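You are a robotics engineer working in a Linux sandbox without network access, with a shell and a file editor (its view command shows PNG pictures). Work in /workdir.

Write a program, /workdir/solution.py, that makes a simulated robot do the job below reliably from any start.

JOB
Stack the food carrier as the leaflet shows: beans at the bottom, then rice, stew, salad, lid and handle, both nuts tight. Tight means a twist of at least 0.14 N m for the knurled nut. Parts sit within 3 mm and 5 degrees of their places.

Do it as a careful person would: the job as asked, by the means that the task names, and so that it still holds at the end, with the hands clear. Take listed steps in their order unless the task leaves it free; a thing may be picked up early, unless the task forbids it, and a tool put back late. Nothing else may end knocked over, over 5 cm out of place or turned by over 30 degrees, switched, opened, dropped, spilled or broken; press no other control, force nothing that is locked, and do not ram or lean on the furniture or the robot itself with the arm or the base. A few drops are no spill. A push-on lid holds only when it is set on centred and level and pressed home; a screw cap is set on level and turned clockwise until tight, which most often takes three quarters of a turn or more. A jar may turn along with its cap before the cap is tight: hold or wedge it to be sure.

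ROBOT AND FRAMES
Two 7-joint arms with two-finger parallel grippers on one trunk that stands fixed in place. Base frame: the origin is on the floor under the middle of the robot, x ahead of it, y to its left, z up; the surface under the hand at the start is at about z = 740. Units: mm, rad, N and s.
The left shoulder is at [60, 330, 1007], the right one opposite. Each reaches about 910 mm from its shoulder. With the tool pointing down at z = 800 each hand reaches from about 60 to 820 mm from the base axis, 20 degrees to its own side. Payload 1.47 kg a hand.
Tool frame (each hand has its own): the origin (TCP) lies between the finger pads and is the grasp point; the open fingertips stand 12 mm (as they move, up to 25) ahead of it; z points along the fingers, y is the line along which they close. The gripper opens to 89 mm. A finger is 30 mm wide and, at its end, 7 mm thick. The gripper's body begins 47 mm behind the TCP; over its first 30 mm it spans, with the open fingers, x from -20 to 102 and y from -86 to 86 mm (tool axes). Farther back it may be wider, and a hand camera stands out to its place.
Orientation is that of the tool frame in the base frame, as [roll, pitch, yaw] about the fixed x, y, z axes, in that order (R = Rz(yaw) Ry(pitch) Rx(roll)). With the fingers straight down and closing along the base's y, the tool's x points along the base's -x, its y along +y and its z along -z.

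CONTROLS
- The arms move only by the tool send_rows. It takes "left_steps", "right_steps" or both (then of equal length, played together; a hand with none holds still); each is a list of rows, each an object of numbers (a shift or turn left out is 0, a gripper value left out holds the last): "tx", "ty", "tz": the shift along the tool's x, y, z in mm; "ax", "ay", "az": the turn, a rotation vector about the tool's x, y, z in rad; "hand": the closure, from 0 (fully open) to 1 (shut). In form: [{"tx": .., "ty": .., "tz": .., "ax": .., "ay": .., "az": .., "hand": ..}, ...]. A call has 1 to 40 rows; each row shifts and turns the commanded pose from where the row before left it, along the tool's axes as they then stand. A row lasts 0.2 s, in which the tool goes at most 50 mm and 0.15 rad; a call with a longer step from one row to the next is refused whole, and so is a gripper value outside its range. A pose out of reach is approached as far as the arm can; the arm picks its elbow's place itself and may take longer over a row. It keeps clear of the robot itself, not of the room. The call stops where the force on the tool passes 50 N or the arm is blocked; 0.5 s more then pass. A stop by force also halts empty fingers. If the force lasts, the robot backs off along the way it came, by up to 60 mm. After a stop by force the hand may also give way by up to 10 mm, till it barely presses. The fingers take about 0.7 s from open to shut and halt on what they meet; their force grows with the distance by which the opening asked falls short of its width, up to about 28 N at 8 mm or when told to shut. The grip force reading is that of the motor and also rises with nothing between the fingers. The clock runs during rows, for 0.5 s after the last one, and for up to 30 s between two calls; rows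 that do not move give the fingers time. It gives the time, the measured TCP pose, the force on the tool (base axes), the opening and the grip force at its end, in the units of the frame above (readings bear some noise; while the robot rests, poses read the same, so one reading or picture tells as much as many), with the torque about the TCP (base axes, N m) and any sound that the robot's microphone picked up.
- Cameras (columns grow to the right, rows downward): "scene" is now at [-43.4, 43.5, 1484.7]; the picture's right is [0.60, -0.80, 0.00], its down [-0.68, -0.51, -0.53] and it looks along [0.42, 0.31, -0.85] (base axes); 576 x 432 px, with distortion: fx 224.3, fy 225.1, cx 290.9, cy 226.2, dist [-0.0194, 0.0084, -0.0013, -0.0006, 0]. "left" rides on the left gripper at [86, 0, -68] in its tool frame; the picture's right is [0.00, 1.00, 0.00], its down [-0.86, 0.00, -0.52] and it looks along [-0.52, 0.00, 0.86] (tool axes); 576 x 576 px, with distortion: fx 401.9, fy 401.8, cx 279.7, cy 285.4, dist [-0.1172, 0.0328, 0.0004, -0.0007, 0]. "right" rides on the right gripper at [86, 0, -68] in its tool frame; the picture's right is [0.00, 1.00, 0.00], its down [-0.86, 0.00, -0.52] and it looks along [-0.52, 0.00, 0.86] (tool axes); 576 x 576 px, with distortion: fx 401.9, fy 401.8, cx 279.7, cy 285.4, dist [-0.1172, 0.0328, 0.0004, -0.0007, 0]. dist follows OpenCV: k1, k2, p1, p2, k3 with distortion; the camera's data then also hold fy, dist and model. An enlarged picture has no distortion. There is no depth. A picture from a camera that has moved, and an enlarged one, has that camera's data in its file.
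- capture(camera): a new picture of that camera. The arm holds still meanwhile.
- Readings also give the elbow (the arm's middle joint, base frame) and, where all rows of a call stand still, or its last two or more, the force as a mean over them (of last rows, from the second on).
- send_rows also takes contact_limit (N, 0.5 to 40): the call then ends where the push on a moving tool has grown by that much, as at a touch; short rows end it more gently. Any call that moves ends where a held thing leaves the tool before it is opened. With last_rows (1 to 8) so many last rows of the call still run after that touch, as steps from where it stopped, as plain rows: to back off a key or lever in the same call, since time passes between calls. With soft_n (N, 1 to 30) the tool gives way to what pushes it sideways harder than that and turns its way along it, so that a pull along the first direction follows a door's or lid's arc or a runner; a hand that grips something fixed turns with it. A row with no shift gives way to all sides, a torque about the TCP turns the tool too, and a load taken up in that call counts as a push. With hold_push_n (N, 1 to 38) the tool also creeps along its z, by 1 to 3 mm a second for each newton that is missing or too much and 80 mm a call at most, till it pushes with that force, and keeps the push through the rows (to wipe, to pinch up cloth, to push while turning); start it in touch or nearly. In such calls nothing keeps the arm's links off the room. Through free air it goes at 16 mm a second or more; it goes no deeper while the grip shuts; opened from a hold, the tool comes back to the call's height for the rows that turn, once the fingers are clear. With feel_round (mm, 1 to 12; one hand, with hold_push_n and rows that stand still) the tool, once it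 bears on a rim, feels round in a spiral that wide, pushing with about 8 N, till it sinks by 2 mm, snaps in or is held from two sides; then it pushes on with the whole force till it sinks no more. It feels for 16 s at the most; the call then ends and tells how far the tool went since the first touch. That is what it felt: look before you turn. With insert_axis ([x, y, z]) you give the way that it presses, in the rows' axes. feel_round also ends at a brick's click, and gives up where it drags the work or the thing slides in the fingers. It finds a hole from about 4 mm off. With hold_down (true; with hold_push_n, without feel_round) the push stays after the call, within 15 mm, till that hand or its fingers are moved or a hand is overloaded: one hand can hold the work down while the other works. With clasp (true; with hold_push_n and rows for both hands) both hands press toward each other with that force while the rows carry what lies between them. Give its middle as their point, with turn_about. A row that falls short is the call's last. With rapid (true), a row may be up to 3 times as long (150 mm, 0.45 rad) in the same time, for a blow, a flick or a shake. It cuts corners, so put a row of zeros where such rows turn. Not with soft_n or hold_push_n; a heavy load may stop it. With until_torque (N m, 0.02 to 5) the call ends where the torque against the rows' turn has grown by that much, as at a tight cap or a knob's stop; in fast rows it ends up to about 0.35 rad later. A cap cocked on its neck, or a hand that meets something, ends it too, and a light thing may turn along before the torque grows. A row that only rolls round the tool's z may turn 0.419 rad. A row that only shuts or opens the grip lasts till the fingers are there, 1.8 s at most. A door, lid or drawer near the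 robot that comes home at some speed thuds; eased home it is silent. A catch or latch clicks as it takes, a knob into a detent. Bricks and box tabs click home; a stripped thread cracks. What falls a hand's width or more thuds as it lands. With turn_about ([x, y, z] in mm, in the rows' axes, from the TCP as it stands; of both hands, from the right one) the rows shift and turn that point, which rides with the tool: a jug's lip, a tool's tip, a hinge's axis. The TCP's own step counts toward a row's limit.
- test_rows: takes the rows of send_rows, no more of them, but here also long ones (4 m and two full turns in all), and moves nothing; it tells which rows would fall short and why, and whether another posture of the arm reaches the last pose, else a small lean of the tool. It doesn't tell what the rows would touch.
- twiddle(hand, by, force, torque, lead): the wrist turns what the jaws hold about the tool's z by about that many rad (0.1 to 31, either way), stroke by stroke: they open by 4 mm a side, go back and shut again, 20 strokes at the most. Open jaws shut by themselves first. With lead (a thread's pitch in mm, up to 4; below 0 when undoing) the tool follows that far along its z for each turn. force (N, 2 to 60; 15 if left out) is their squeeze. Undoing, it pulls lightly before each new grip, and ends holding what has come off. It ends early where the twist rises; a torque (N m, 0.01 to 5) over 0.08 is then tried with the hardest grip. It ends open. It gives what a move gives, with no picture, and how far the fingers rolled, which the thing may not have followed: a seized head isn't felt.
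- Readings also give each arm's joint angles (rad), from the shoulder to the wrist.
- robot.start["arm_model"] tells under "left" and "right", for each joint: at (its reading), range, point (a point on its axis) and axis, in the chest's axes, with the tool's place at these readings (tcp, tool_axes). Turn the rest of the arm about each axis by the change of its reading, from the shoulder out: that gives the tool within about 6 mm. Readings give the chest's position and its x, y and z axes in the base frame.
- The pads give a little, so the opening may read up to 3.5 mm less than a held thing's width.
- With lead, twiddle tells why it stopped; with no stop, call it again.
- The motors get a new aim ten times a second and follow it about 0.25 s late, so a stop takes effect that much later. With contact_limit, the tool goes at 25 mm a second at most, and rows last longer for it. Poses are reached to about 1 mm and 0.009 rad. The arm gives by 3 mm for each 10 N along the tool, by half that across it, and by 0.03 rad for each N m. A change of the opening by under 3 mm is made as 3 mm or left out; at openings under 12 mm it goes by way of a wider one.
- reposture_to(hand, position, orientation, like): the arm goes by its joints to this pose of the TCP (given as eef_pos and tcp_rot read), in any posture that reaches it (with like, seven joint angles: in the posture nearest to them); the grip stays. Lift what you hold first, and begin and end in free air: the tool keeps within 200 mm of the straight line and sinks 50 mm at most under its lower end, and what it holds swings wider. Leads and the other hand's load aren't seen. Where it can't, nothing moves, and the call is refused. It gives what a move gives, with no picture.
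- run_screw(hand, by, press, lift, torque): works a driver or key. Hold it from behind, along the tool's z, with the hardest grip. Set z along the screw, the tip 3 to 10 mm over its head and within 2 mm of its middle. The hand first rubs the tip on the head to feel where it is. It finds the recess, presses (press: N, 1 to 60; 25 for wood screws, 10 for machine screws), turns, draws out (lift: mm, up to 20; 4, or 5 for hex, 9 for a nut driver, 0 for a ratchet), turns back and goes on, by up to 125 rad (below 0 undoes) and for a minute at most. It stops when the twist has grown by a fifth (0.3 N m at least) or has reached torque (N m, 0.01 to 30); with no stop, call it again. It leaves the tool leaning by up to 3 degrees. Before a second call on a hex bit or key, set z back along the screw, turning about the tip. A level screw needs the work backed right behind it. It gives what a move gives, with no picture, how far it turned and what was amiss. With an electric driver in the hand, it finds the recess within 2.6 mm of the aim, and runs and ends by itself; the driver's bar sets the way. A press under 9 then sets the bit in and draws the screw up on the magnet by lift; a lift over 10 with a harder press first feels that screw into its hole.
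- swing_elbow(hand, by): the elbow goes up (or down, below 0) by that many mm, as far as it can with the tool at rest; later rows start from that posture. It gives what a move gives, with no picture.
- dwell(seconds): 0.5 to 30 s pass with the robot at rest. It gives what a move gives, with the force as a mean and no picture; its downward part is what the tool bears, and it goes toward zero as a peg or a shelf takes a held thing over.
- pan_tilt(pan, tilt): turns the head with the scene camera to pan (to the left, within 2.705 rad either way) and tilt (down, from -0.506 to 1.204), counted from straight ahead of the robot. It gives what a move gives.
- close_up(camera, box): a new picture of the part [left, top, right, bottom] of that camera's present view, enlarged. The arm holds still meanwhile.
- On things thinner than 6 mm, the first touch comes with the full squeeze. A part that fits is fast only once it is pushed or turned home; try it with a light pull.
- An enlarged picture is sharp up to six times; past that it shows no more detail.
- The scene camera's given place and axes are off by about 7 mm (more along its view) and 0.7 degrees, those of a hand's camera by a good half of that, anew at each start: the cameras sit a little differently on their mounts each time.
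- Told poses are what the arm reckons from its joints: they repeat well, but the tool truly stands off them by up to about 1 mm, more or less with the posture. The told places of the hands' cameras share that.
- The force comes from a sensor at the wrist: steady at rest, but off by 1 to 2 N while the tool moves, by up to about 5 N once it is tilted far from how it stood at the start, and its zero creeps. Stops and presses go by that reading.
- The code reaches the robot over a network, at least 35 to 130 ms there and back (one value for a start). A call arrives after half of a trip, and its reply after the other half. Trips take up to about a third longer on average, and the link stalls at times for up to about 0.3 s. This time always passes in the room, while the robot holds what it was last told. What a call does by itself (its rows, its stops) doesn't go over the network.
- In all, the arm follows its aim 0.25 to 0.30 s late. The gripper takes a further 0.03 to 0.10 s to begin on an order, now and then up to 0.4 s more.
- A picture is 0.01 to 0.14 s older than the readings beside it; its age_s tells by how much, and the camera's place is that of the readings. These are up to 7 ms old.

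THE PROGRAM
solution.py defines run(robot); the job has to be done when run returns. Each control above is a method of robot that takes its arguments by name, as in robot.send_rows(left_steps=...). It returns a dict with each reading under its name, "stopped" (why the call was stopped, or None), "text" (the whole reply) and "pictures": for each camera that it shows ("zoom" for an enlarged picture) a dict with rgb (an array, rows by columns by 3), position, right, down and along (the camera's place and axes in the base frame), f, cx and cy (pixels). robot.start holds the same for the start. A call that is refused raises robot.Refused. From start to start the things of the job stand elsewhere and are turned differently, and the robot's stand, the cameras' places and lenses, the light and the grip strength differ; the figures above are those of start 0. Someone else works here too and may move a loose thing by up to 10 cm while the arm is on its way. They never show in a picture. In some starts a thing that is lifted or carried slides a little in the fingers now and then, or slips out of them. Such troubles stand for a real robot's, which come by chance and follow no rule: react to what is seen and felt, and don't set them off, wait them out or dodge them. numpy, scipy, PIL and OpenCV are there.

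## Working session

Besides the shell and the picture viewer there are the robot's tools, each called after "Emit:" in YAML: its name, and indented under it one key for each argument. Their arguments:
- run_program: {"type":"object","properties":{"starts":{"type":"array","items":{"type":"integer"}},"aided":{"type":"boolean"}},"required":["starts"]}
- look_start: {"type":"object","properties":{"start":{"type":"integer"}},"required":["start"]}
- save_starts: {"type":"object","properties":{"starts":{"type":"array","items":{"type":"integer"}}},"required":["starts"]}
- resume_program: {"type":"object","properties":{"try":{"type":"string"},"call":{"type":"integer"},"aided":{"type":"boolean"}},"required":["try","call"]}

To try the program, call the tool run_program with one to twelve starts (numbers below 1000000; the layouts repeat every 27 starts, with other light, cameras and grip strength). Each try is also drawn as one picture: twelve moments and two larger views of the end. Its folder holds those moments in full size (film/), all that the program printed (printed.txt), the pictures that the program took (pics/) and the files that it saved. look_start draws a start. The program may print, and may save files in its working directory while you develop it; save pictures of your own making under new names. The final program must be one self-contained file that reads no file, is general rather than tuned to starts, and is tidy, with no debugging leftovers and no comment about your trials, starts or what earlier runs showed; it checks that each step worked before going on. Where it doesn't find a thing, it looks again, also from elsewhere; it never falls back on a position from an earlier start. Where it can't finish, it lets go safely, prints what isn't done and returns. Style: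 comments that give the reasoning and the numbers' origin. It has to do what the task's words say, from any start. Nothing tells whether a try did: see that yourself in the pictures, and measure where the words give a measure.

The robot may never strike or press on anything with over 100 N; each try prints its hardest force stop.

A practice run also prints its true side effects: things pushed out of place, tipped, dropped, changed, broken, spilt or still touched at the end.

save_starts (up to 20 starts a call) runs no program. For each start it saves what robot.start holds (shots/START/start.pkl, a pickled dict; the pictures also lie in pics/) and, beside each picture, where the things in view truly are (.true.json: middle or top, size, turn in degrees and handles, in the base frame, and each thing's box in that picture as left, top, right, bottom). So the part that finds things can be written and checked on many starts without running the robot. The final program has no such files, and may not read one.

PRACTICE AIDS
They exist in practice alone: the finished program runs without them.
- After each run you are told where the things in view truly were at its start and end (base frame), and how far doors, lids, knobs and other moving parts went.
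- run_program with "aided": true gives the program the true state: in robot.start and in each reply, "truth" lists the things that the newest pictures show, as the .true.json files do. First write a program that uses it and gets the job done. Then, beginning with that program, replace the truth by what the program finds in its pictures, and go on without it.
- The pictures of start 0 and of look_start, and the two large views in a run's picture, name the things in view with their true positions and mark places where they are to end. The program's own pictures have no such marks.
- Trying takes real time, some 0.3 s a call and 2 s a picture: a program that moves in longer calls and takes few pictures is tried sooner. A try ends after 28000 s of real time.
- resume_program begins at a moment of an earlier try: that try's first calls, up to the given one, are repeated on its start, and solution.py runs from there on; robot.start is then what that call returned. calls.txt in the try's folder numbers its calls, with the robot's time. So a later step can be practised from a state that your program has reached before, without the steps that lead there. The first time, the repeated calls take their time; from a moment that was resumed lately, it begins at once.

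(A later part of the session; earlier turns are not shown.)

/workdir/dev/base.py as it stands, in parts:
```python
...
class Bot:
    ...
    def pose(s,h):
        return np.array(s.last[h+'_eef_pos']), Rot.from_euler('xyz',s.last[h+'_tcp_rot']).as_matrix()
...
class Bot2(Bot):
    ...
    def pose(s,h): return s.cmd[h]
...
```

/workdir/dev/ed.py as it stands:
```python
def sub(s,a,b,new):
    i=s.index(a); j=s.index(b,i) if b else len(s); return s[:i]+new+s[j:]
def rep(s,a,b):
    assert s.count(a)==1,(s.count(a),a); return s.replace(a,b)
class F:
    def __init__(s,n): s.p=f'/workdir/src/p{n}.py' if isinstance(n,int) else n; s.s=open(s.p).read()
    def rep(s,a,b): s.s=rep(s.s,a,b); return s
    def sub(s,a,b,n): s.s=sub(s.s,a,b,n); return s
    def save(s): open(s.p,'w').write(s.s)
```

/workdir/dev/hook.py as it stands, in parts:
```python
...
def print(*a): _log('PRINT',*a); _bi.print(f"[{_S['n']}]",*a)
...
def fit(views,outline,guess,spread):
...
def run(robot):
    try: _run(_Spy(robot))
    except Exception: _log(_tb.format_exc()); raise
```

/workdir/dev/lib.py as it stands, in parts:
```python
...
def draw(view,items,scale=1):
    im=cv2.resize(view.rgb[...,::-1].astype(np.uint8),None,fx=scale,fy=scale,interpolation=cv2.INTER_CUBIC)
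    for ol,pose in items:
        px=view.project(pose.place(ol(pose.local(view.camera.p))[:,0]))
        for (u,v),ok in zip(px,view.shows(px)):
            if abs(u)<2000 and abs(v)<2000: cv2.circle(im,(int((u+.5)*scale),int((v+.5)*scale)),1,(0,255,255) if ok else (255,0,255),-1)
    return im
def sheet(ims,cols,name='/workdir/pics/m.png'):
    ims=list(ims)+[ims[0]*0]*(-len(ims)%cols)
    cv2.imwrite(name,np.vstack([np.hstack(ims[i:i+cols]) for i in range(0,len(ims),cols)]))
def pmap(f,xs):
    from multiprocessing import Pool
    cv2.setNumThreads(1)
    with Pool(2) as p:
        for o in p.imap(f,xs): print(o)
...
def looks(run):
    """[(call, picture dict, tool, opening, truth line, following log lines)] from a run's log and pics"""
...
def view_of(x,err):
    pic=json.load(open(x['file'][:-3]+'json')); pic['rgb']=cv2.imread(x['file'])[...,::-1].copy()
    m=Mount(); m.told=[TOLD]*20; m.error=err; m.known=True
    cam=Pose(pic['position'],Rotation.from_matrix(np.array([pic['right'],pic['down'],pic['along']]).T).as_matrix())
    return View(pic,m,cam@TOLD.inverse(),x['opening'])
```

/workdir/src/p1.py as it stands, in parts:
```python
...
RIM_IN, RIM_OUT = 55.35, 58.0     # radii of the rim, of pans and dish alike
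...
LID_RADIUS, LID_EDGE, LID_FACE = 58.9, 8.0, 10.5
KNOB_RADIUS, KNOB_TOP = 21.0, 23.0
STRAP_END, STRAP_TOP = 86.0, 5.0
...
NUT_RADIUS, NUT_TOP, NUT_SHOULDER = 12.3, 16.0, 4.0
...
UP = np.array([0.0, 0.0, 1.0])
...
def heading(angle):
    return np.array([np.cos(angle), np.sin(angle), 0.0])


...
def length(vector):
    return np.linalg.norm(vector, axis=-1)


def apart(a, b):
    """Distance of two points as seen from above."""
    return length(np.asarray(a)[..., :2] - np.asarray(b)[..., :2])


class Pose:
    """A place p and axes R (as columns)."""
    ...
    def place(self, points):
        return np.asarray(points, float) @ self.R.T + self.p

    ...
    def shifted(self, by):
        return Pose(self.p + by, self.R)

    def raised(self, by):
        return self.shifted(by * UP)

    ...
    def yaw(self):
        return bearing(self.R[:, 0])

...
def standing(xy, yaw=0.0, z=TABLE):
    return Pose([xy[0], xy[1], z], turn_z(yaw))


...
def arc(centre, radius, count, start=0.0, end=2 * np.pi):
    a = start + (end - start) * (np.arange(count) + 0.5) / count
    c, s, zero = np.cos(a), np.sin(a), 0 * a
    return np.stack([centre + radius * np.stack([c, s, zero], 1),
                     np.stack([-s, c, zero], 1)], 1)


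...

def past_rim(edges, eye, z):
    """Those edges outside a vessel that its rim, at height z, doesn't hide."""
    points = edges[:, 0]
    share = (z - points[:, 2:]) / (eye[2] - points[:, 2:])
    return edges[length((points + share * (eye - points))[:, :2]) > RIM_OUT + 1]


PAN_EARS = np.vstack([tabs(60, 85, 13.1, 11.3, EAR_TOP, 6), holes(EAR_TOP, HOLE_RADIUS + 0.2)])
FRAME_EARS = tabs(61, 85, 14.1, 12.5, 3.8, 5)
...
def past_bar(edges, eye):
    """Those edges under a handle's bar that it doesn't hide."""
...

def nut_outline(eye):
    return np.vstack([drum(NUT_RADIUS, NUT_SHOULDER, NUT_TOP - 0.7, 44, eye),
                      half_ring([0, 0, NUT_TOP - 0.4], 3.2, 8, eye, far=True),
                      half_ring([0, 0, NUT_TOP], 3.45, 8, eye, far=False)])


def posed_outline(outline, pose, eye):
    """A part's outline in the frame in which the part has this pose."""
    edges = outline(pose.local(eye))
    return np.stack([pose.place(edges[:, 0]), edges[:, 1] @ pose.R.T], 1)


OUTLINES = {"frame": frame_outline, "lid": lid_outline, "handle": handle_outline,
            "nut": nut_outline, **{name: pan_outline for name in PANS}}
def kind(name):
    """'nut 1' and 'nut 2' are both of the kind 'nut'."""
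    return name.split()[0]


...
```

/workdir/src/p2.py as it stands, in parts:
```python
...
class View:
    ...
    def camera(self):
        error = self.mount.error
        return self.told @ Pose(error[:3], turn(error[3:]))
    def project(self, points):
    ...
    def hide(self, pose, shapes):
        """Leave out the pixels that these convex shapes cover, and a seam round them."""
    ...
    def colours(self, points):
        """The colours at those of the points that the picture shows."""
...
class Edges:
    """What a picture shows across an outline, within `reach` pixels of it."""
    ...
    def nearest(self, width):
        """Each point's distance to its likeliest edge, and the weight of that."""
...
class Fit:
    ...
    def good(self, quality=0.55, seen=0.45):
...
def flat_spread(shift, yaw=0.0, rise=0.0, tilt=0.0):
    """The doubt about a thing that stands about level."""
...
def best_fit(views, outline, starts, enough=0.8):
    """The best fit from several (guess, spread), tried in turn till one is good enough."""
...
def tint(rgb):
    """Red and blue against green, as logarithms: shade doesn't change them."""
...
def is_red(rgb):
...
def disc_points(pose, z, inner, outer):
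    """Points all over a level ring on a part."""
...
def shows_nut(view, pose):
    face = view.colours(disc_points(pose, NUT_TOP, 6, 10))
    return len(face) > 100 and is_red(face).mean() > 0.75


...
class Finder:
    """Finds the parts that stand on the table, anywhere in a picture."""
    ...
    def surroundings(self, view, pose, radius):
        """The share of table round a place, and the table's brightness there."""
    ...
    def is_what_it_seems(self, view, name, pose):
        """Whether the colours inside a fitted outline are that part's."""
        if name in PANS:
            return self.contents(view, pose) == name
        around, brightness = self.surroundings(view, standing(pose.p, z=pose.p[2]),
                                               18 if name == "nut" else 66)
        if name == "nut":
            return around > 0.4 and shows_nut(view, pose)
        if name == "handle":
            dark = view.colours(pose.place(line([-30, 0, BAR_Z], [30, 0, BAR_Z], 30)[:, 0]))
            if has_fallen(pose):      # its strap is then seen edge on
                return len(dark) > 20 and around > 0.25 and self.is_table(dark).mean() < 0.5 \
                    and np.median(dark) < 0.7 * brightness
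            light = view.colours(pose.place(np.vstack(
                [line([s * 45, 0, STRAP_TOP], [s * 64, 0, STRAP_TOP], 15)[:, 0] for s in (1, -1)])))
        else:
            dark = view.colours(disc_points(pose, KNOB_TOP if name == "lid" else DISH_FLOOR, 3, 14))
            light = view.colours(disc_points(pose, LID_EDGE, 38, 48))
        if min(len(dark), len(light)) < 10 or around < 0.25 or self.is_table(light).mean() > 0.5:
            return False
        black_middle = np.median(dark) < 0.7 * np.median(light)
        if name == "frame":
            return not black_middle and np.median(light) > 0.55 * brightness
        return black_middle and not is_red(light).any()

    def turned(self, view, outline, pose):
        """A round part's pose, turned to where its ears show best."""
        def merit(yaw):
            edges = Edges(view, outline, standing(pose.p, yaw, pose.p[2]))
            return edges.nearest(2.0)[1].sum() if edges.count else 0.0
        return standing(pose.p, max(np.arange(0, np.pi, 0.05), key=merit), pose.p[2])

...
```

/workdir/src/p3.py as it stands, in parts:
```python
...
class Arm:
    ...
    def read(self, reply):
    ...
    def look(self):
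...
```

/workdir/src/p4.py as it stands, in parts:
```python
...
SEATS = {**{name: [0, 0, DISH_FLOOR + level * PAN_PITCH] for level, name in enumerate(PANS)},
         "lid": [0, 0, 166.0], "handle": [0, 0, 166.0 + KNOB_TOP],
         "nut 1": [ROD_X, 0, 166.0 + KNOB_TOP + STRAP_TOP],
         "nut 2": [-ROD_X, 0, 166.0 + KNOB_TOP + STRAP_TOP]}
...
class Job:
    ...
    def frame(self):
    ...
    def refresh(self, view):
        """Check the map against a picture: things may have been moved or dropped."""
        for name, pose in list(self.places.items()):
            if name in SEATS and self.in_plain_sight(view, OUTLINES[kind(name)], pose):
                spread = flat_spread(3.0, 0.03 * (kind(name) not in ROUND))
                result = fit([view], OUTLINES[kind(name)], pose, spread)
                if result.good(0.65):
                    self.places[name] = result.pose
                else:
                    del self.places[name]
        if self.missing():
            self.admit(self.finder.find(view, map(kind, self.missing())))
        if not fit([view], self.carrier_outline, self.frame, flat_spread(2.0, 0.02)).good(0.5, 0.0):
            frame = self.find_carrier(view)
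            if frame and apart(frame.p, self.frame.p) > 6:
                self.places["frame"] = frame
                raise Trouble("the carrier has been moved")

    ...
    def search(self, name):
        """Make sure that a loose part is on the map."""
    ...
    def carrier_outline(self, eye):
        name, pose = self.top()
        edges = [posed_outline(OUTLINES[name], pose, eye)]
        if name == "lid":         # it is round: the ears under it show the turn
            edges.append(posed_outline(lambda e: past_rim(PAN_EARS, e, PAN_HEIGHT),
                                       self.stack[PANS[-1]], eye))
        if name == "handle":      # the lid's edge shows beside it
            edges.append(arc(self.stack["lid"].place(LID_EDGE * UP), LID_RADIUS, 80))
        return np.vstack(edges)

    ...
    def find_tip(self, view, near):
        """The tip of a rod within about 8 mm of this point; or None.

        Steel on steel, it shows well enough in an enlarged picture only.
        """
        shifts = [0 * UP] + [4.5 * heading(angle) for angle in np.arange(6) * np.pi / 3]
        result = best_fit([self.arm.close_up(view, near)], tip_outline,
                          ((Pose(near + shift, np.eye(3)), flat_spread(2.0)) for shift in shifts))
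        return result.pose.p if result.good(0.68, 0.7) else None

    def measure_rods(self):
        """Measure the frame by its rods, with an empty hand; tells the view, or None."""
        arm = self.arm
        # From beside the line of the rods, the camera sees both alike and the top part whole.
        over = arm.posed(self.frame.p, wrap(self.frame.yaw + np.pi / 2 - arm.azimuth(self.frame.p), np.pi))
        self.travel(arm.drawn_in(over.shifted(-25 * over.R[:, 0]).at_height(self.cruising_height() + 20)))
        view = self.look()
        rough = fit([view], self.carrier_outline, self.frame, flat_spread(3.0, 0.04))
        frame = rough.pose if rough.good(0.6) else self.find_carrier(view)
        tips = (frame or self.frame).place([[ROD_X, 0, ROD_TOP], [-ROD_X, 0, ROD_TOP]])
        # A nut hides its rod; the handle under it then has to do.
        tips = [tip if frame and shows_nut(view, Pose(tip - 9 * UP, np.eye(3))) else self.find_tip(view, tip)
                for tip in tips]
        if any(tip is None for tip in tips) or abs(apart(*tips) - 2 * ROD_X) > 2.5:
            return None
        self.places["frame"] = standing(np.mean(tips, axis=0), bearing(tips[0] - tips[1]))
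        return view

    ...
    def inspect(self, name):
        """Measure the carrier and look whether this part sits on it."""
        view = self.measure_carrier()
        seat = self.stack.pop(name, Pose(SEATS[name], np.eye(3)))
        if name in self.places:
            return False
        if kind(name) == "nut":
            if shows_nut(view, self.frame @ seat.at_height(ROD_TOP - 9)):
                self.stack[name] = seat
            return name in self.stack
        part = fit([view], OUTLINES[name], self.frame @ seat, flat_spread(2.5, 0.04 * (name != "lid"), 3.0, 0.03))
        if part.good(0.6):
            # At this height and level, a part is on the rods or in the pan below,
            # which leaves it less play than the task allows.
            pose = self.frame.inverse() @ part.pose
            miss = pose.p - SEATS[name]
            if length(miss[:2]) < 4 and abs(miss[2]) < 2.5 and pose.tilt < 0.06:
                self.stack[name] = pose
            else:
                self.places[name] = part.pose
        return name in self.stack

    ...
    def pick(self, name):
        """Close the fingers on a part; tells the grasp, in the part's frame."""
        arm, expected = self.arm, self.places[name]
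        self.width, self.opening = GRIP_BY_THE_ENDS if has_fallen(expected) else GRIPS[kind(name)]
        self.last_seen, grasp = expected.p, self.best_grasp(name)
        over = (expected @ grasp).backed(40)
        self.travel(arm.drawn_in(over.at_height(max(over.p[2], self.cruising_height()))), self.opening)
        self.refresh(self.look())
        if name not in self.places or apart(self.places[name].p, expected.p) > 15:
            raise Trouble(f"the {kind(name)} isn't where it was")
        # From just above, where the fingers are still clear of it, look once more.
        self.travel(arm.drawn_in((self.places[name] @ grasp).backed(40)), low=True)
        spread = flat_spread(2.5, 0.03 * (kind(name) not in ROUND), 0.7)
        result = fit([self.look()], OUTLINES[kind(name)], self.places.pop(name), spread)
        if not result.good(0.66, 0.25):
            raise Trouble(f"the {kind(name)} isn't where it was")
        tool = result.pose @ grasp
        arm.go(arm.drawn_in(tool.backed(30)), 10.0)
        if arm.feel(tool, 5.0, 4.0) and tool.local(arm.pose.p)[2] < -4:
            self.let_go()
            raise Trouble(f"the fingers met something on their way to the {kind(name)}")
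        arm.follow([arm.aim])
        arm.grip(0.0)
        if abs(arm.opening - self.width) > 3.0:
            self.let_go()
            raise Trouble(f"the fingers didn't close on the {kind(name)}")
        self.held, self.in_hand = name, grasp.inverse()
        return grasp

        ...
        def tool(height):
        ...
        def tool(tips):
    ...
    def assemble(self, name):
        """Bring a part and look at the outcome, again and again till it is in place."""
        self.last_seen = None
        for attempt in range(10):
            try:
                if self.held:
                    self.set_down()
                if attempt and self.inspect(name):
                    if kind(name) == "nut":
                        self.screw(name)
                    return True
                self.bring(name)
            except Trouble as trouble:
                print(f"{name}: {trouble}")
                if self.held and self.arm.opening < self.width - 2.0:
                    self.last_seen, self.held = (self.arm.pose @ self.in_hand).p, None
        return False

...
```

View /workdir/pics/m.png

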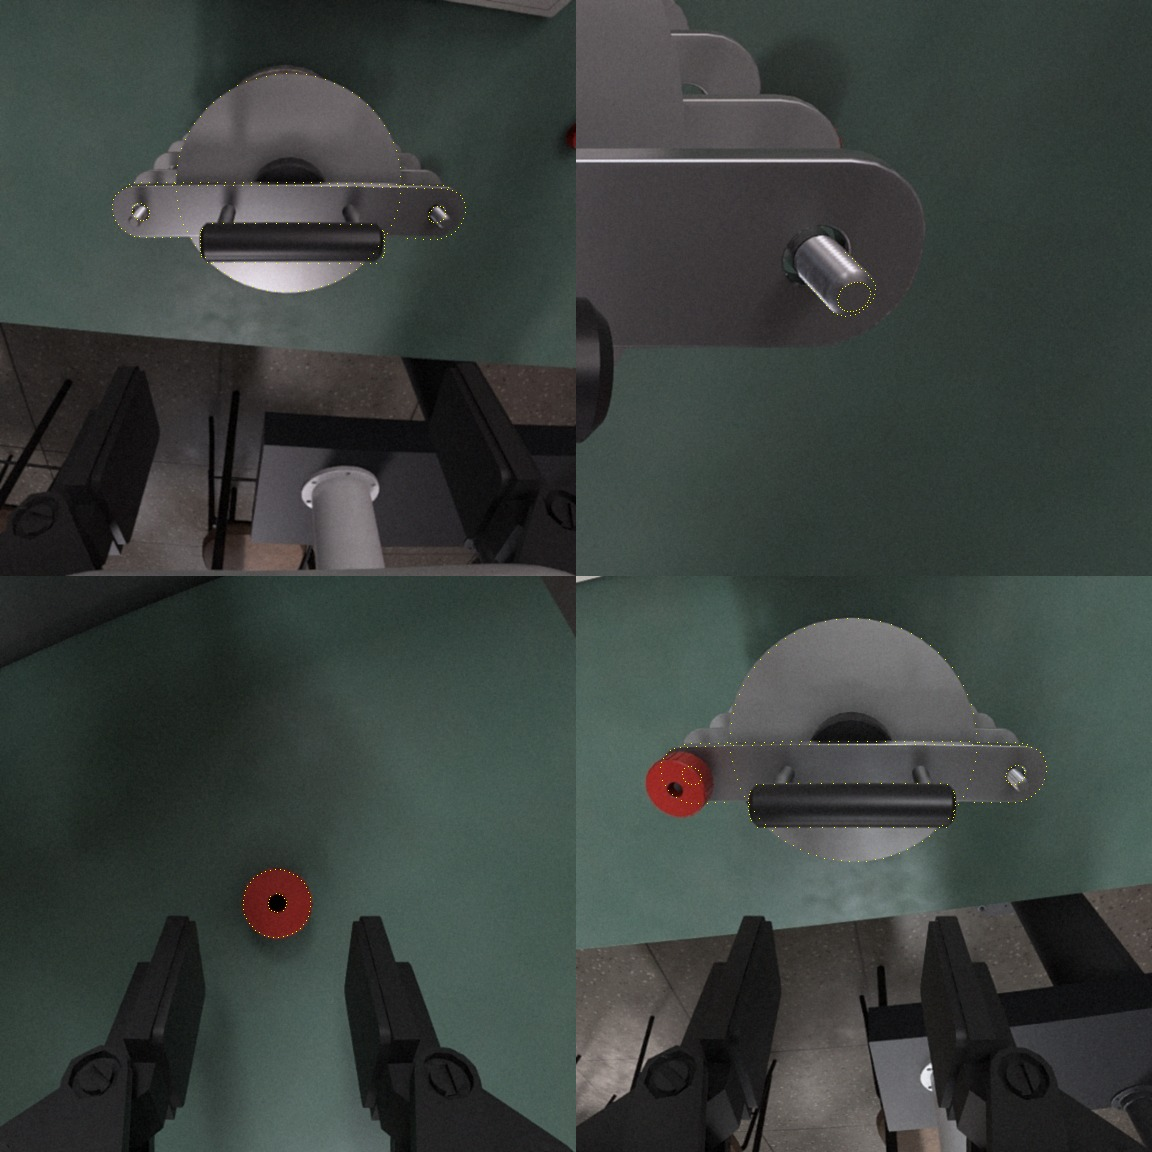

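```bash
cd /workdir && cat > dev/u5.py <<'E'
import re,glob,sys,numpy as np
rows=[]
for f in sorted(glob.glob(f'/workdir/runs/{sys.argv[1]}_start*/log.txt')):
    stage=part=None; G={}
    for l in open(f):
        m=re.search(r'>> (\w+) ?(.*)',l)
        if m:
            stage=m[1]
            if stage=='assemble': part=m[2]
        m=re.search(r'^\[ *(\d+) .*fit find_tip.* q([\d.]+) .*at \[(.*?)\] .* d \[(.*?)\]',l)
        if m: G.setdefault(int(m[1]),[stage,part,[]])[2].append((float(m[2]),np.array(m[3].split(),float),np.array(m[4].split(),float)))
    for c,(stage,part,r) in G.items():
        near=r[0][1]-r[0][2]; b=max(r,key=lambda x:x[0]); wrong=[x[0] for x in r if np.linalg.norm(x[1]-b[1])>1]
        rows.append((stage,part,r[0][0],b[0],np.linalg.norm(b[1]-near),max(wrong+[0]),f.split('/')[3],c))
for st in('measure_rods','sight_rod'):
  for p in (None,'beans','rice','stew','salad','lid','handle','nut 1','nut 2'):
    R=[r for r in rows if r[0]==st and r[1]==p]
    if R: print(st,p,len(R),'q first min %.2f best min %.2f med %.2f | dist max %.1f p90 %.1f | wrong max %.2f'%(min(r[2] for r in R),min(r[3] for r in R),np.median([r[3] for r in R]),max(r[4] for r in R),np.percentile([r[4] for r in R],90),max(r[5] for r in R)))
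for r in rows:
    if r[3]<.72 or r[4]>2: print(r)
E
python3 dev/u5.py 016; grep -h "fit pick" runs/016*/log.txt | sed 's/.*fit pick //' | awk '{n=$1; q=($2 ~ /^q/)?$2:$3; a[n]=a[n]" "substr(q,3)} END{for(k in a) print k,a[k]}'; grep -h "fit measure_rods" runs/016*/log.txt | awk '{for(i=1;i<=NF;i++) if($i ~ /^q0/) printf "%s ",substr($i,3)}'; echo; grep -h "fit inspect" runs/016*/log.txt | sed 's/.*fit inspect //' | awk '{a[$1]=a[$1]" "substr($2,3)} END{for(k in a) print k,a[k]}'
```

```text
measure_rods None 16 q first min 0.72 best min 0.72 med 0.85 | dist max 1.2 p90 0.6 | wrong max 0.64
measure_rods beans 16 q first min 0.70 best min 0.72 med 0.82 | dist max 1.9 p90 1.6 | wrong max 0.66
measure_rods rice 18 q first min 0.47 best min 0.75 med 0.82 | dist max 1.7 p90 1.6 | wrong max 0.52
measure_rods stew 16 q first min 0.72 best min 0.73 med 0.85 | dist max 1.7 p90 1.5 | wrong max 0.58
measure_rods salad 16 q first min 0.78 best min 0.78 med 0.83 | dist max 1.8 p90 1.7 | wrong max 0.58
measure_rods lid 32 q first min 0.45 best min 0.78 med 0.84 | dist max 2.7 p90 1.1 | wrong max 0.66
measure_rods handle 24 q first min 0.59 best min 0.59 med 0.87 | dist max 5.1 p90 1.1 | wrong max 0.64
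measure_rods nut 1 16 q first min 0.66 best min 0.66 med 0.82 | dist max 1.2 p90 1.1 | wrong max 0.64
measure_rods nut 2 2 q first min 0.78 best min 0.78 med 0.83 | dist max 0.4 p90 0.4 | wrong max 0.59
sight_rod beans 8 q first min 0.77 best min 0.77 med 0.84 | dist max 0.6 p90 0.5 | wrong max 0.43
sight_rod rice 8 q first min 0.75 best min 0.78 med 0.84 | dist max 0.9 p90 0.7 | wrong max 0.42
sight_rod stew 8 q first min 0.71 best min 0.72 med 0.82 | dist max 1.0 p90 0.8 | wrong max 0.58
sight_rod salad 8 q first min 0.85 best min 0.85 med 0.92 | dist max 0.9 p90 0.7 | wrong max 0.00
sight_rod lid 7 q first min 0.83 best min 0.83 med 0.91 | dist max 0.6 p90 0.5 | wrong max 0.00
sight_rod handle 7 q first min 0.86 best min 0.86 med 0.91 | dist max 0.7 p90 0.7 | wrong max 0.00
sight_rod nut 1 7 q first min 0.75 best min 0.75 med 0.88 | dist max 0.9 p90 0.6 | wrong max 0.63
sight_rod nut 2 7 q first min 0.77 best min 0.77 med 0.86 | dist max 0.6 p90 0.6 | wrong max 0.55
('measure_rods', 'lid', 0.45, 0.78, np.float64(2.302172886644221), 0.47, '016_start55', 181)
('measure_rods', 'handle', 0.64, 0.66, np.float64(0.2999999999999545), 0.58, '016_start55', 208)
('measure_rods', 'handle', 0.64, 0.64, np.float64(0.14142135623734164), 0.5, '016_start55', 214)
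('measure_rods', 'handle', 0.61, 0.62, np.float64(5.0606323715519785), 0.62, '016_start55', 222)
('measure_rods', 'handle', 0.59, 0.59, np.float64(0.31622776601680197), 0.55, '016_start55', 230)
('measure_rods', 'handle', 0.64, 0.67, np.float64(0.7211102550928041), 0.55, '016_start55', 236)
('measure_rods', 'handle', 0.7, 0.7, np.float64(0.20000000000004547), 0.52, '016_start55', 248)
('measure_rods', 'nut 1', 0.66, 0.66, np.float64(1.0770329614268923), 0.55, '016_start55', 274)
('measure_rods', 'nut 1', 0.66, 0.69, np.float64(0.6403124237432707), 0.5, '016_start55', 279)
('measure_rods', 'handle', 0.7, 0.7, np.float64(0.509901951359283), 0.64, '016_start56', 206)
('measure_rods', 'nut 1', 0.66, 0.66, np.float64(0.41231056256180465), 0.61, '016_start56', 232)
('measure_rods', 'nut 1', 0.69, 0.69, np.float64(1.170469991071976), 0.56, '016_start56', 319)
('measure_rods', 'lid', 0.62, 0.82, np.float64(2.745906043549241), 0.66, '016_start58', 177)
('measure_rods', 'handle', 0.71, 0.71, np.float64(0.8544003745317146), 0.55, '016_start58', 207)
nut  .93 .87 .93 .81 .87 .93 .85 .94 .93 .88 .90 .87 .75 .84 .79 .63 .62 .68 .78
lid  .00 .96 .98 .91 .94 .00 .90 .00 .85 .98 .90 .00 .92 .99 .57 .58 .54 .97 .04 .97
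salad  .94 .93 .98 .94 .93 .95 .92 .95
rice  .93 .94 .98 .90 .82 .97 .92 .98 .95
stew  .92 .95 .98 .93 .88 .97 .96 .97
handle  .86 .86 .94 .72 .89 .87 .87
beans  .92 .89 .96 .92 .93 .95 .94 .91
.65 .96 .90 .96 .95 .65 .60 .72 .71 .64 .91 .94 .86 .90 .92 .79 .61 .71 .71 .62 .85 .94 .93 .90 .92 .73 .75 .73 .65 .59 .89 .96 .91 .90 .93 .74 .61 .67 .64 .66 .58 .64 .65 .65 .66 .64 .67 .97 .84 .92 .91 .80 .64 .65 .66 .69 .62 .89 .97 .91 .94 .93 .83 .65 .71 .73 .63 .88 .94 .91 .94 .91 .76 .61 .65 .62 .63 .65 .63 .83 .96 .97 .95 .90 .93 .92 .93 .89 .91 .94 .91 .93 .91 .92 
lid  .95 .89 .96 .92 .92 .94 .93 .61 .64 .65 .69 .62 .64 .60 .62
salad  .95 .93 .92 .93 .91 .93 .95 .92
rice  .92 .87 .93 .91 .84 .91 .92 .28 .94
stew  .96 .91 .91 .90 .91 .94 .94 .93
handle  .76 .77 .85 .81 .72 .84 .82
beans  .97 .95 .94 .95 .97 .97 .96 .96
```

```bash
cd /workdir && cat > dev/u6.py <<'E'
# is_what_it_seems on the poses that pick and inspect fitted
exec(open('/workdir/dev/lib.py').read())
def one(run):
    X,err=looks(run); sh=np.array([60,330,1007.]); F=Finder([view_of(x,err) for x in X[:3]],sh); o=run[9:]+':'
    L=open(f'/workdir/runs/{run}/log.txt').read().split('\n')
    for l in L:
        m=re.search(r'^\[ *(\d+) .*fit (pick|inspect) (\w+).* q([\d.]+) .*at \[(.*?)\] yaw([-\d.]+)',l)
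        if not m: continue
        x=[x for x in X if x['call']<=int(m[1])][-1]; v=view_of(x,err); p=np.array(m[5].split(),float); P=standing(p,np.radians(float(m[6])),p[2])
        ok=F.is_what_it_seems(v,m[3],P); q=float(m[4])
        if not ok or q<.7: o+=f' {m[1]}:{m[2][0]}-{m[3]}{q:.2f}:{int(ok)}'
    return o
pmap(one,sorted(os.path.basename(f) for f in glob.glob('/workdir/runs/01[456]_start*')))
E
timeout 570 python3 dev/u6.py | cut -c1-700
```

```text
0: 185:i-lid0.85:0 210:i-handle0.87:0
1: 167:i-lid0.91:0 207:i-handle0.42:0 255:i-handle0.35:0 278:i-handle0.88:0
13: 175:i-lid0.93:0 200:i-handle0.88:0 200:i-handle0.77:0
29: 178:i-lid0.85:0 200:p-handle0.87:0 228:i-handle0.75:0 228:i-handle0.75:0
41: 161:i-lid0.85:0 186:i-handle0.91:0
51: 52:p-beans0.65:1 65:p-beans0.65:1 78:p-beans0.67:1 91:p-beans0.66:1 104:p-beans0.68:1 117:p-beans0.68:1
29: 302:i-lid0.78:0 328:p-handle0.79:0 351:i-handle0.82:0 351:i-handle0.87:0
30: 169:i-lid0.76:0 204:i-handle0.91:0 210:p-nut0.93:0
31: 212:i-lid0.96:0 242:i-handle0.79:0 248:p-nut0.81:0
32: 174:i-lid0.78:0
33: 194:i-lid0.94:0 219:p-handle0.89:0 244:i-handle0.77:0
34: 132:i-salad0.96:0 184:i-lid0.91:0 211:i-handle0.92:0
38: 18:p-beans0.17:0 215:i-lid0.88:0 297:i-handle0.86:0
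46: 44:i-beans0.62:1 77:i-rice0.66:1 140:i-salad0.66:1 183:i-lid0.88:0
50: 171:i-lid0.90:0 201:i-handle0.88:0 207:p-nut0.87:0
51: 187:i-lid0.71:0 219:i-handle0.88:0
52:
53: 213:p-nut0.81:0
54:
55:
56: 210:p-nut0.88:0
57: 339:p-nut0.84:0
58: 212:p-nut0.79:0 321:p-nut0.63:1 330:p-nut0.62:1 339:p-nut0.68:1 356:p-nut0.78:0
59: 67:i-rice0.28:0 175:i-lid0.61:0 181:i-lid0.64:0 187:i-lid0.65:0 193:i-lid0.69:0 197:p-lid0.57:0 201:i-lid0.62:0 205:p-lid0.58:0 209:i-lid0.64:0 213:p-lid0.54:0 217:i-lid0.60:0 240:p-lid0.04:0 244:i-lid0.62:0
```

```bash
cd /workdir && cat > dev/u7.py <<'E'
exec(open('/workdir/dev/lib.py').read())
ims=[]
for run,c in (('016_start53',213),('016_start56',210),('016_start57',339),('016_start58',212),('016_start58',356),('015_start33',219)):
    X,err=looks(run); sh=np.array([60,330,1007.]); F=Finder([view_of(x,err) for x in X[:3]],sh)
    x=[x for x in X if x['call']==c][0]; v=view_of(x,err); l=[l for l in x['lines'] if 'fit pick' in l][0]
    m=re.search(r'at \[(.*?)\] yaw([-\d.]+)',l); p=np.array(m[1].split(),float); P=standing(p,np.radians(float(m[2])),p[2])
    face=v.colours(disc_points(P,NUT_TOP,6,10)); ring=v.colours(disc_points(P,0,18,43))
    print(run,c,F.surroundings(v,P,18),len(face),is_red(face).mean(),np.median(tint(face),0),np.median(tint(ring),0),F.table,np.median(ring,0))
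    ims.append(cv2.resize(draw(v,[(nut_outline,P)]),None,fx=.6,fy=.6,interpolation=cv2.INTER_AREA))
sheet(ims,3)
E
python3 dev/u7.py
```

```text
016_start53 213 (np.float64(0.9010416666666666), np.float32(86.0122)) 200 0.675 [ 0.56 -0.06] [-0.14 -0.11] [-0.2  -0.14] [73.47 82.74 73.56]
016_start56 210 (np.float64(0.8963730569948186), np.float32(76.49231)) 200 0.495 [ 0.49 -0.06] [-0.13 -0.07] [-0.2  -0.09] [65.97 74.05 68.18]
016_start57 339 (np.float64(0.9076923076923077), np.float32(95.627556)) 200 0.01 [ 0.44 -0.07] [-0.09 -0.12] [-0.15 -0.14] [87.93 99.01 87.26]
016_start58 212 (np.float64(0.9072164948453608), np.float32(99.670586)) 200 0.515 [0.5  0.02] [-0.17 -0.05] [-0.2  -0.07] [ 85.42 100.71  95.56]
016_start58 356 (np.float64(0.9015544041450777), np.float32(91.49731)) 200 0.0 [0.35 0.03] [-0.15 -0.04] [-0.2  -0.07] [80.54 96.14 91.56]
015_start33 219 (np.float64(0.675), np.float32(78.20722)) 200 0.0 [ 0.04 -0.02] [-0.11 -0.08] [-0.17 -0.12] [69.97 78.25 72.28]
```

View /workdir/pics/m.png

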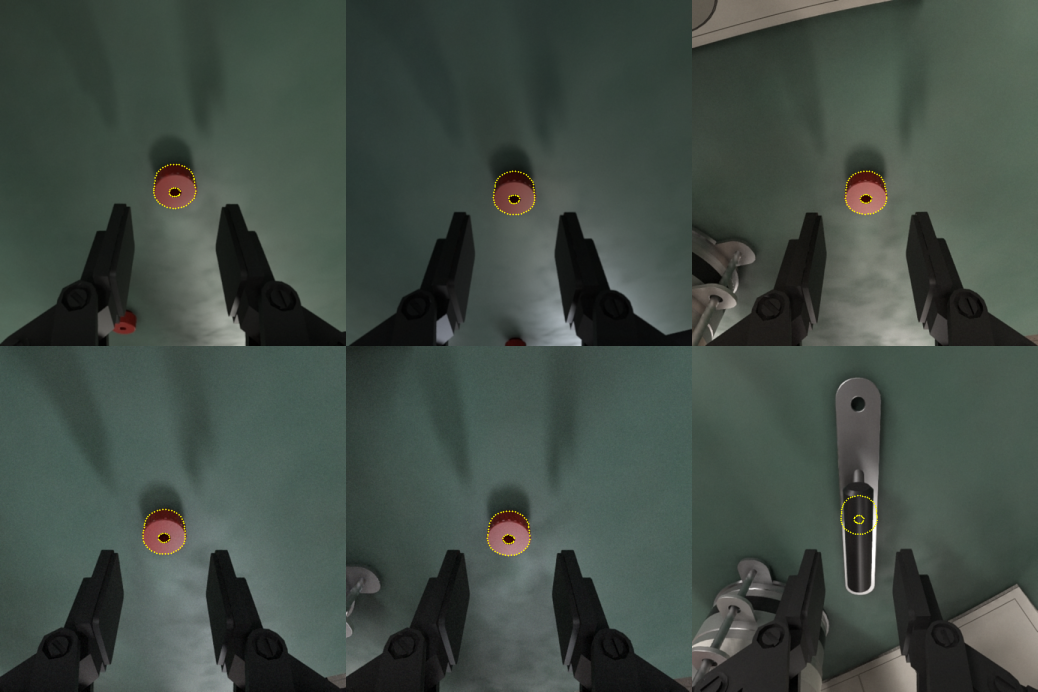

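```bash
cd /workdir && cat > dev/u7.py <<'E'
exec(open('/workdir/dev/lib.py').read())
def one(run):
    X,err=looks(run); sh=np.array([60,330,1007.]); F=Finder([view_of(x,err) for x in X[:3]],sh); N=[];S=[]
    for x in X:
        t=[l for l in x['lines'] if 'truth' in l]
        if not t or x['call']<150: continue
        T=re.findall(r'(\w+)\((-?\d+),(-?\d+),(-?\d+),y(-?\d+)',t[0]); v=None
        for n,*p in T:
            p=np.array(p,float)
            if n not in('nut','handle'): continue
            v=v or view_of(x,err); P=standing(p,np.radians(p[3]),p[2])
            if length(P.p-v.camera.p)>260 or v.tool.p[2]-p[2]<70: continue
            if n=='nut':
                f=v.colours(disc_points(P,NUT_TOP,6,10))
                if len(f)>100: N.append(np.median(tint(f)[:,0])-F.table[0])
            elif p[2]>900:
                for s in(1,-1):
                    f=v.colours(disc_points(P.shifted(s*45*P.R[:,0]),STRAP_TOP,3,8))
                    if len(f)>100: S.append(np.median(tint(f)[:,0])-F.table[0])
    return f"{run} table {F.table[0]:.2f} nut {np.sort(N)[:4]} steel {np.percentile(S,[50,90]) if S else ''}"
pmap(one,sorted(os.path.basename(f) for f in glob.glob('/workdir/runs/01[56]_start*')))
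E
python3 dev/u7.py
```

```text
015_start29 table -0.18 nut [] steel [0.22 1.39]
015_start30 table -0.27 nut [] steel [0.21 0.22]
015_start31 table -0.16 nut [] steel [0.21 0.22]
015_start32 table -0.21 nut [] steel [0.22 0.22]
015_start33 table -0.17 nut [1.13 1.13] steel [0.21 0.22]
015_start34 table -0.15 nut [] steel [0.21 0.23]
015_start38 table -0.16 nut [] steel [0.21 0.22]
015_start46 table -0.13 nut [] steel 
015_start50 table -0.20 nut [] steel [0.22 0.23]
015_start51 table -0.24 nut [] steel [0.21 0.23]
016_start52 table -0.24 nut [0.73 1.02 1.32 1.37] steel [0.22 0.26]
016_start53 table -0.20 nut [1.35 1.35 1.35 1.4 ] steel [0.21 0.22]
016_start54 table -0.19 nut [1.26 1.27 1.28 1.42] steel [0.21 0.21]
016_start55 table -0.16 nut [1.27 1.28 1.28 1.28] steel [0.21 0.21]
016_start56 table -0.20 nut [1.02 1.02 1.05 1.05] steel [0.21 0.23]
016_start57 table -0.15 nut [1.33 1.33 1.34 1.4 ] steel [0.21 0.23]
016_start58 table -0.20 nut [1.41 1.41 1.41 1.43] steel [0.21 0.25]
016_start59 table -0.22 nut [] steel 
```

```bash
cd /workdir/dev && python3 - <<'E'
from ed import *
F(1).sub("def past_rim(edges, eye, z):","PAN_EARS =",'''def sighted_at(edges, eye, z):
    """Where the lines of sight to these edges pass the height z."""
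    points = edges[:, 0]
    return (points + (z - points[:, 2:]) / (eye[2] - points[:, 2:]) * (eye - points))[:, :2]


def past_rim(edges, eye, z):
    """Those edges outside a vessel that its rim, at height z, doesn't hide."""
    return edges[length(sighted_at(edges, eye, z)) > RIM_OUT + 1]


''').rep('''def nut_outline(eye):''','''def lid_under_handle(eye):
    """The lid's edge where it shows beside the handle, in the handle's frame."""
    edges = past_bar(arc([0, 0, LID_EDGE - KNOB_TOP], LID_RADIUS, 80), eye)
    return edges[abs(sighted_at(edges, eye, STRAP_TOP / 2)[:, 1]) > 16]


def nut_outline(eye):''').save()
F(2).rep('''    face = view.colours(disc_points(pose, NUT_TOP, 6, 10))
    return len(face) > 100 and is_red(face).mean() > 0.75
''','''    # A glare pales the nut's red to 0.35; steel stays under 0.1 in any light.
    face = view.colours(disc_points(pose, NUT_TOP, 6, 10))
    return len(face) > 100 and np.mean(tint(face)[:, 0] > 0.2) > 0.75
''').rep('''    def turned(self, view''','''    def confirms(self, view, name, result):
        """Whether a fit shows that part.  Rims look alike: unless nearly all of
        the outline lies on edges, the colours have to agree as well."""
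        return result.good(0.75, 0.25) or (
            result.good(0.52, 0.25) and self.is_what_it_seems(view, name, result.pose))

    def turned(self, view''').save()
F(4).rep('''                if result.good(0.65):
                    self.places[name] = result.pose''','''                if self.finder.confirms(view, kind(name), result):
                    self.places[name] = result.pose''').rep('''        if name == "handle":      # the lid's edge shows beside it
            edges.append(arc(self.stack["lid"].place(LID_EDGE * UP), LID_RADIUS, 80))
''','''        if name == "handle":
            edges.append(posed_outline(lid_under_handle, pose, eye))
''').sub('''        shifts = [0 * UP] + [4.5''','''    def measure_rods''','''        shifts = [0 * UP] + [4.5 * heading(angle) for angle in np.arange(6) * np.pi / 3]
        starts = [(Pose(near + shift, np.eye(3)), flat_spread(2.0)) for shift in shifts]
        close_up = self.arm.close_up(view, near)
        result = best_fit([close_up], tip_outline, starts)
        if result.good(0.72, 0.7):
            return result.pose.p
        # Where the rod's end is as grey as the strap behind it, it fits no better
        # than the hole does.  Then it has to be where the part's hole puts it.
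        result = fit([close_up], tip_outline, starts[0][0], flat_spread(1.0))
        return result.pose.p if result.good(0.52, 0.7) and apart(result.pose.p, near) < 2.2 else None

''').rep("frame = rough.pose if rough.good(0.6) else","frame = rough.pose if rough.good(0.55) else").rep('''        if part.good(0.6):
''','''        if self.finder.confirms(view, name, part):
''').rep('''        result = fit([self.look()], OUTLINES[kind(name)], self.places.pop(name), spread)
        if not result.good(0.66, 0.25):
''','''        view = self.look()
        result = fit([view], OUTLINES[kind(name)], self.places.pop(name), spread)
        if not self.finder.confirms(view, kind(name), result):
''').rep("for attempt in range(10):","for attempt in range(12):").save()
E
cd .. && cat > dev/u8.py <<'E'
# carrier outline with the handle on: quality, with the lid's edge tied to the handle or not
exec(open('/workdir/dev/lib.py').read())
def one(run):
    X,err=looks(run); o=run[9:]+':'
    for x in X:
        l=[l for l in x['lines'] if 'fit measure_rods' in l]; t=[l for l in x['lines'] if 'truth' in l]
        if not l or not re.search(r'handle\(\d+,\d+,92',t[0]): continue
        m=re.search(r'q([\d.]+) .*at \[(.*?)\] yaw([-\d.]+)',l[0]); fr=standing(np.array(m[2].split(),float),np.radians(float(m[3])))
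        j=Job.__new__(Job); j.stack={n:Pose(SEATS[n],np.eye(3)) for n in list(SEATS)[:6]}; v=view_of(x,err)
        r=fit([v],j.carrier_outline,fr,flat_spread(3,.04)); j.stack['handle']=j.stack['handle'].raised(-1); r2=fit([v],j.carrier_outline,fr,flat_spread(3,.04))
        o+=f' {m[1]}>{r.quality:.2f}/{r2.quality:.2f}({apart(r.pose.p,fr.p):.1f})'
    return o
pmap(one,sorted(os.path.basename(f) for f in glob.glob('/workdir/runs/016_start*')))
E
python3 dev/u8.py
```

```text
52: 0.60>0.61/0.69(0.8) 0.72>0.63/0.65(1.2) 0.71>0.65/0.66(1.3) 0.64>0.52/0.56(1.4)
53: 0.61>0.70/0.73(0.2) 0.71>0.59/0.66(1.2) 0.71>0.61/0.64(1.1) 0.62>0.51/0.54(1.1)
54: 0.75>0.79/0.80(0.3) 0.73>0.72/0.69(0.4) 0.65>0.62/0.68(0.5) 0.59>0.59/0.63(0.6)
55: 0.61>0.65/0.72(0.6) 0.67>0.71/0.73(0.6) 0.64>0.71/0.74(0.7) 0.66>0.69/0.75(0.5) 0.58>0.64/0.70(0.7) 0.64>0.71/0.76(0.7) 0.65>0.63/0.65(1.2) 0.65>0.60/0.62(0.9) 0.66>0.59/0.63(0.9) 0.64>0.59/0.61(0.8)
56: 0.64>0.65/0.68(0.2) 0.65>0.56/0.61(0.4) 0.66>0.58/0.64(0.5) 0.69>0.61/0.63(0.4) 0.62>0.56/0.56(0.4)
57: 0.65>0.78/0.88(0.3) 0.71>0.75/0.76(0.9) 0.73>0.69/0.75(0.8) 0.63>0.67/0.69(0.8)
58: 0.61>0.60/0.64(0.2) 0.65>0.59/0.57(1.3) 0.62>0.60/0.57(1.3) 0.63>0.58/0.58(1.3) 0.65>0.59/0.56(1.3) 0.63>0.51/0.52(1.2)
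59:
```

```bash
cd /workdir && for s in 52 53 54 55 56 57 58; do grep -h "fit sight_nut\|<< tighten" runs/016_start$s/log.txt | python3 -c "
import sys,re
o=''
for l in sys.stdin:
    m=re.search(r'q([\d.]+) .*at \[(.*?)\]',l)
    o+=(' %.1f'%(float(m[2].split()[2])-900)+('' if float(m[1])>.7 else '(%s)'%m[1][1:])) if m else ' |T\n   '
print($s,o.rstrip())"; done; python3 - <<'E'
import json,glob
f=sorted(glob.glob('/workdir/shots/0/pics/*.true.json'))[0]; print(open(f).read()[:600])
E
ls runs/016_start58 | grep -v ov | head -20; sed -n '/>> tighten/,+14p' runs/016_start53/log.txt | cut -c1-140 | tail -32
```

```text
52  40.5 39.6 38.6 37.9 37.3 36.4 35.7 35.2 34.4 34.4 |T
    40.2 39.4 38.9 38.1 37.4 36.0 36.1 35.3 33.8 34.7 |T
53  40.9 40.1 39.5 38.7 38.1 37.4 36.5 35.7 35.2 35.0 |T
    40.9 40.1 39.5 38.6 37.8 37.1 36.4 35.8 34.9 35.2 |T
54  40.5 40.0 38.9 38.3 37.8 37.2 36.2 35.8 34.8 34.6 |T
    40.4 39.9 38.9 38.2 37.6 36.7 36.1 35.5 34.7 34.7 |T
55  40.1 39.4 38.6 38.1 37.3 36.4 35.8 35.0 34.2 34.0 |T
    39.9 39.5 38.7 37.9 37.1 36.3 35.6 35.0 34.3 33.9 |T
56  40.7 40.2 39.5 38.6 38.1 37.3 36.6 36.0 35.0 34.6 |T
    40.9 40.5 39.5 38.9 38.0 37.3 36.7 35.8 35.3 35.1 |T
57  40.3 39.7 38.8 38.2 37.5 36.7 36.1 35.4 34.6 34.3 |T
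    40.2 39.6 39.1 38.2 37.4 36.7 36.0 35.3 34.7 34.5 |T
58  40.8 40.3 39.5 38.8 38.2 37.4 36.8 35.8 35.3 34.9 |T
    40.9 40.1 39.7 38.8 38.0 37.2 36.7 36.0 35.2 34.9 |T
{"time_s": 0.0, "things": [{"name": "carrier frame", "centre": [669.0, 446.0, 843.0], "size": [170.0, 120.0, 206.0], "yaw": -78.0, "tilt": 0, "foot_top_z": [740.0, 945.0], "box": [160, 318, 367, 556]}, {"name": "black bean pan", "centre": [467.0, 199.0, 763.0], "size": [170.0, 116.0, 46.0], "yaw": 95.0, "tilt": 0, "foot_top_z": [740.0, 786.0], "box": [-31, 124, 69, 270]}, {"name": "white rice pan", "centre": [668.0, 672.0, 763.0], "size": [170.0, 116.0, 46.0], "yaw": -77.0, "tilt": 0, "foot_top_z": [740.0, 786.0], "box": [397, 320, 552, 412]}, {"name": "red stew pan", "centre": [485.0, 685.0, 
calls.txt
film
film.png
log.txt
pics
printed.txt
solution.py
state_beans.pkl
state_handle.pkl
state_lid.pkl
state_nut1.pkl
state_nut2.pkl
state_rice.pkl
state_salad.pkl
state_stew.pkl
[306   462] >> tighten -0.01
[307   463] send_rows 1  [491.7, 626.9, 963.4] J7 1.991 F [-0.1, -0.7, -0.3] M [-0.04, -0.03, 0.17] w 24.5 
[308   464] send_rows 1  [491.8, 626.9, 963.4] J7 1.943 F [-0.1, 0.0, 0.1] M [-0.05, 0.0, 0.18] w 24.5 
[309   465] send_rows 1  [491.8, 626.8, 963.4] J7 1.906 F [0.0, 0.7, 0.0] M [-0.08, -0.01, 0.21] w 24.1 
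[310   466] send_rows 1  [491.8, 626.9, 963.4] J7 1.861 F [0.2, 0.2, -0.2] M [-0.05, -0.02, 0.22] w 24.1 
[311   467] send_rows 1  [491.8, 626.9, 963.4] J7 1.813 F [0.5, 0.3, 0.0] M [-0.1, -0.01, 0.21] w 24.1 
[312   468] send_rows 1  [491.8, 626.9, 963.4] J7 1.772 F [0.2, 0.2, -0.1] M [-0.04, 0.02, 0.22] w 24.1 
[313   468] send_rows 1  [491.8, 627.0, 963.4] J7 1.721 F [-0.1, 0.2, 0.1] M [-0.03, -0.02, 0.33] w 24.5 
[313   468] << tighten 0.34
[313   468] >> let_go
[314   469] send_rows 1  [491.8, 626.9, 963.3] J7 1.712 F [-0.1, 0.2, -0.1] M [-0.01, -0.02, -0.01] w 42.3 
[315   471] send_rows 4  [491.2, 627.1, 997.4] J7 1.738 F [-0.4, 0.1, -0.3] M [-0.02, -0.05, 0.0] w 42.3 
[315   471] << screw None
[315   471] << assemble True
[315   471] >> measure_rods
[418   625] >> tighten 0.01
[419   626] send_rows 1  [480.0, 482.7, 964.6] J7 2.272 F [0.0, 0.4, 0.0] M [0.01, -0.03, 0.17] w 24.5 
[420   626] send_rows 1  [480.0, 482.7, 964.6] J7 2.22 F [0.1, 0.4, 0.2] M [-0.06, -0.01, 0.17] w 24.5 
[421   627] send_rows 1  [480.0, 482.7, 964.6] J7 2.173 F [0.2, 0.4, 0.0] M [-0.05, 0.02, 0.0] w 24.5 
[422   628] send_rows 1  [480.0, 482.7, 964.6] J7 2.124 F [0.0, -0.1, 0.3] M [-0.05, 0.01, 0.23] w 24.5 
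[423   629] send_rows 1  [479.9, 482.7, 964.6] J7 2.075 F [0.3, 0.2, 0.0] M [-0.04, 0.02, 0.25] w 24.5 
[424   630] send_rows 1  [480.0, 482.8, 964.6] J7 2.026 F [-0.2, -0.2, 0.1] M [-0.02, -0.02, 0.3] w 24.5 
[425   631] send_rows 1  [479.7, 482.8, 964.5] J7 1.977 F [0.0, 0.0, 0.0] M [0.03, -0.08, 0.3] w 24.8 
[426   632] send_rows 1  [479.7, 482.9, 964.5] J7 1.925 F [-0.3, 0.1, -0.1] M [-0.05, -0.01, 0.27] w 24.8 
[427   632] send_rows 1  [479.6, 482.9, 964.5] J7 1.873 F [-0.4, -0.2, -0.1] M [0.02, -0.02, 0.22] w 24.8 
[428   633] send_rows 1  [479.7, 482.9, 964.5] J7 1.826 F [-0.3, 0.1, -0.3] M [0.0, -0.03, 0.19] w 24.8 
[429   634] send_rows 1  [479.6, 482.9, 964.5] J7 1.773 F [-0.3, 0.1, 0.1] M [0.0, -0.02, 0.17] w 24.8 
[430   635] send_rows 1  [479.6, 482.9, 964.5] J7 1.723 F [-0.4, 0.2, -0.1] M [-0.03, -0.02, 0.12] w 24.8 
[430   635] << tighten 0.29
[430   635] >> let_go
```

```bash
cd /workdir && cat > dev/u9.py <<'E'
exec(open('/workdir/dev/lib.py').read())
ims=[]
for run,k in (('016_start58',0),('016_start56',1),('016_start52',1),('016_start53',1)):
    X,err=looks(run); Y=[x for x in X if [l for l in x['lines'] if 'fit measure_rods' in l] and re.search(r'handle\(\d+,\d+,92',[l for l in x['lines'] if 'truth' in l][0])]
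    x=Y[k]; l=[l for l in x['lines'] if 'fit measure_rods' in l]
    m=re.search(r'q([\d.]+) .*at \[(.*?)\] yaw([-\d.]+)',l[0]); fr=standing(np.array(m[2].split(),float),np.radians(float(m[3])))
    j=Job.__new__(Job); j.stack={n:Pose(SEATS[n],np.eye(3)) for n in list(SEATS)[:6]}; v=view_of(x,err); j.stack['handle']=j.stack['handle'].raised(-1)
    r=fit([v],j.carrier_outline,fr,flat_spread(3,.04)); e=Edges(v,j.carrier_outline,r.pose); miss,w=e.nearest(1.0)
    im=draw(v,[],2.5)
    for (a,b),mi,wi in zip(v.project(e.points),miss,w): cv2.circle(im,(int((a+.5)*2.5),int((b+.5)*2.5)),2,(0,255,0) if wi>0 and abs(mi)<1 else (0,0,255) if wi==0 else (0,200,255),-1)
    u,w=(v.project(r.pose.place([0,0,185]))*2.5).astype(int); ims.append(im[w-290:w+290,max(u-540,0):max(u-540,0)+1080])
cv2.imwrite('/workdir/pics/m.png',cv2.resize(np.vstack([np.hstack(ims[:2]),np.hstack(ims[2:])]),None,fx=.75,fy=.75,interpolation=cv2.INTER_AREA))
E
python3 dev/u9.py
```

```text
(no output)
```

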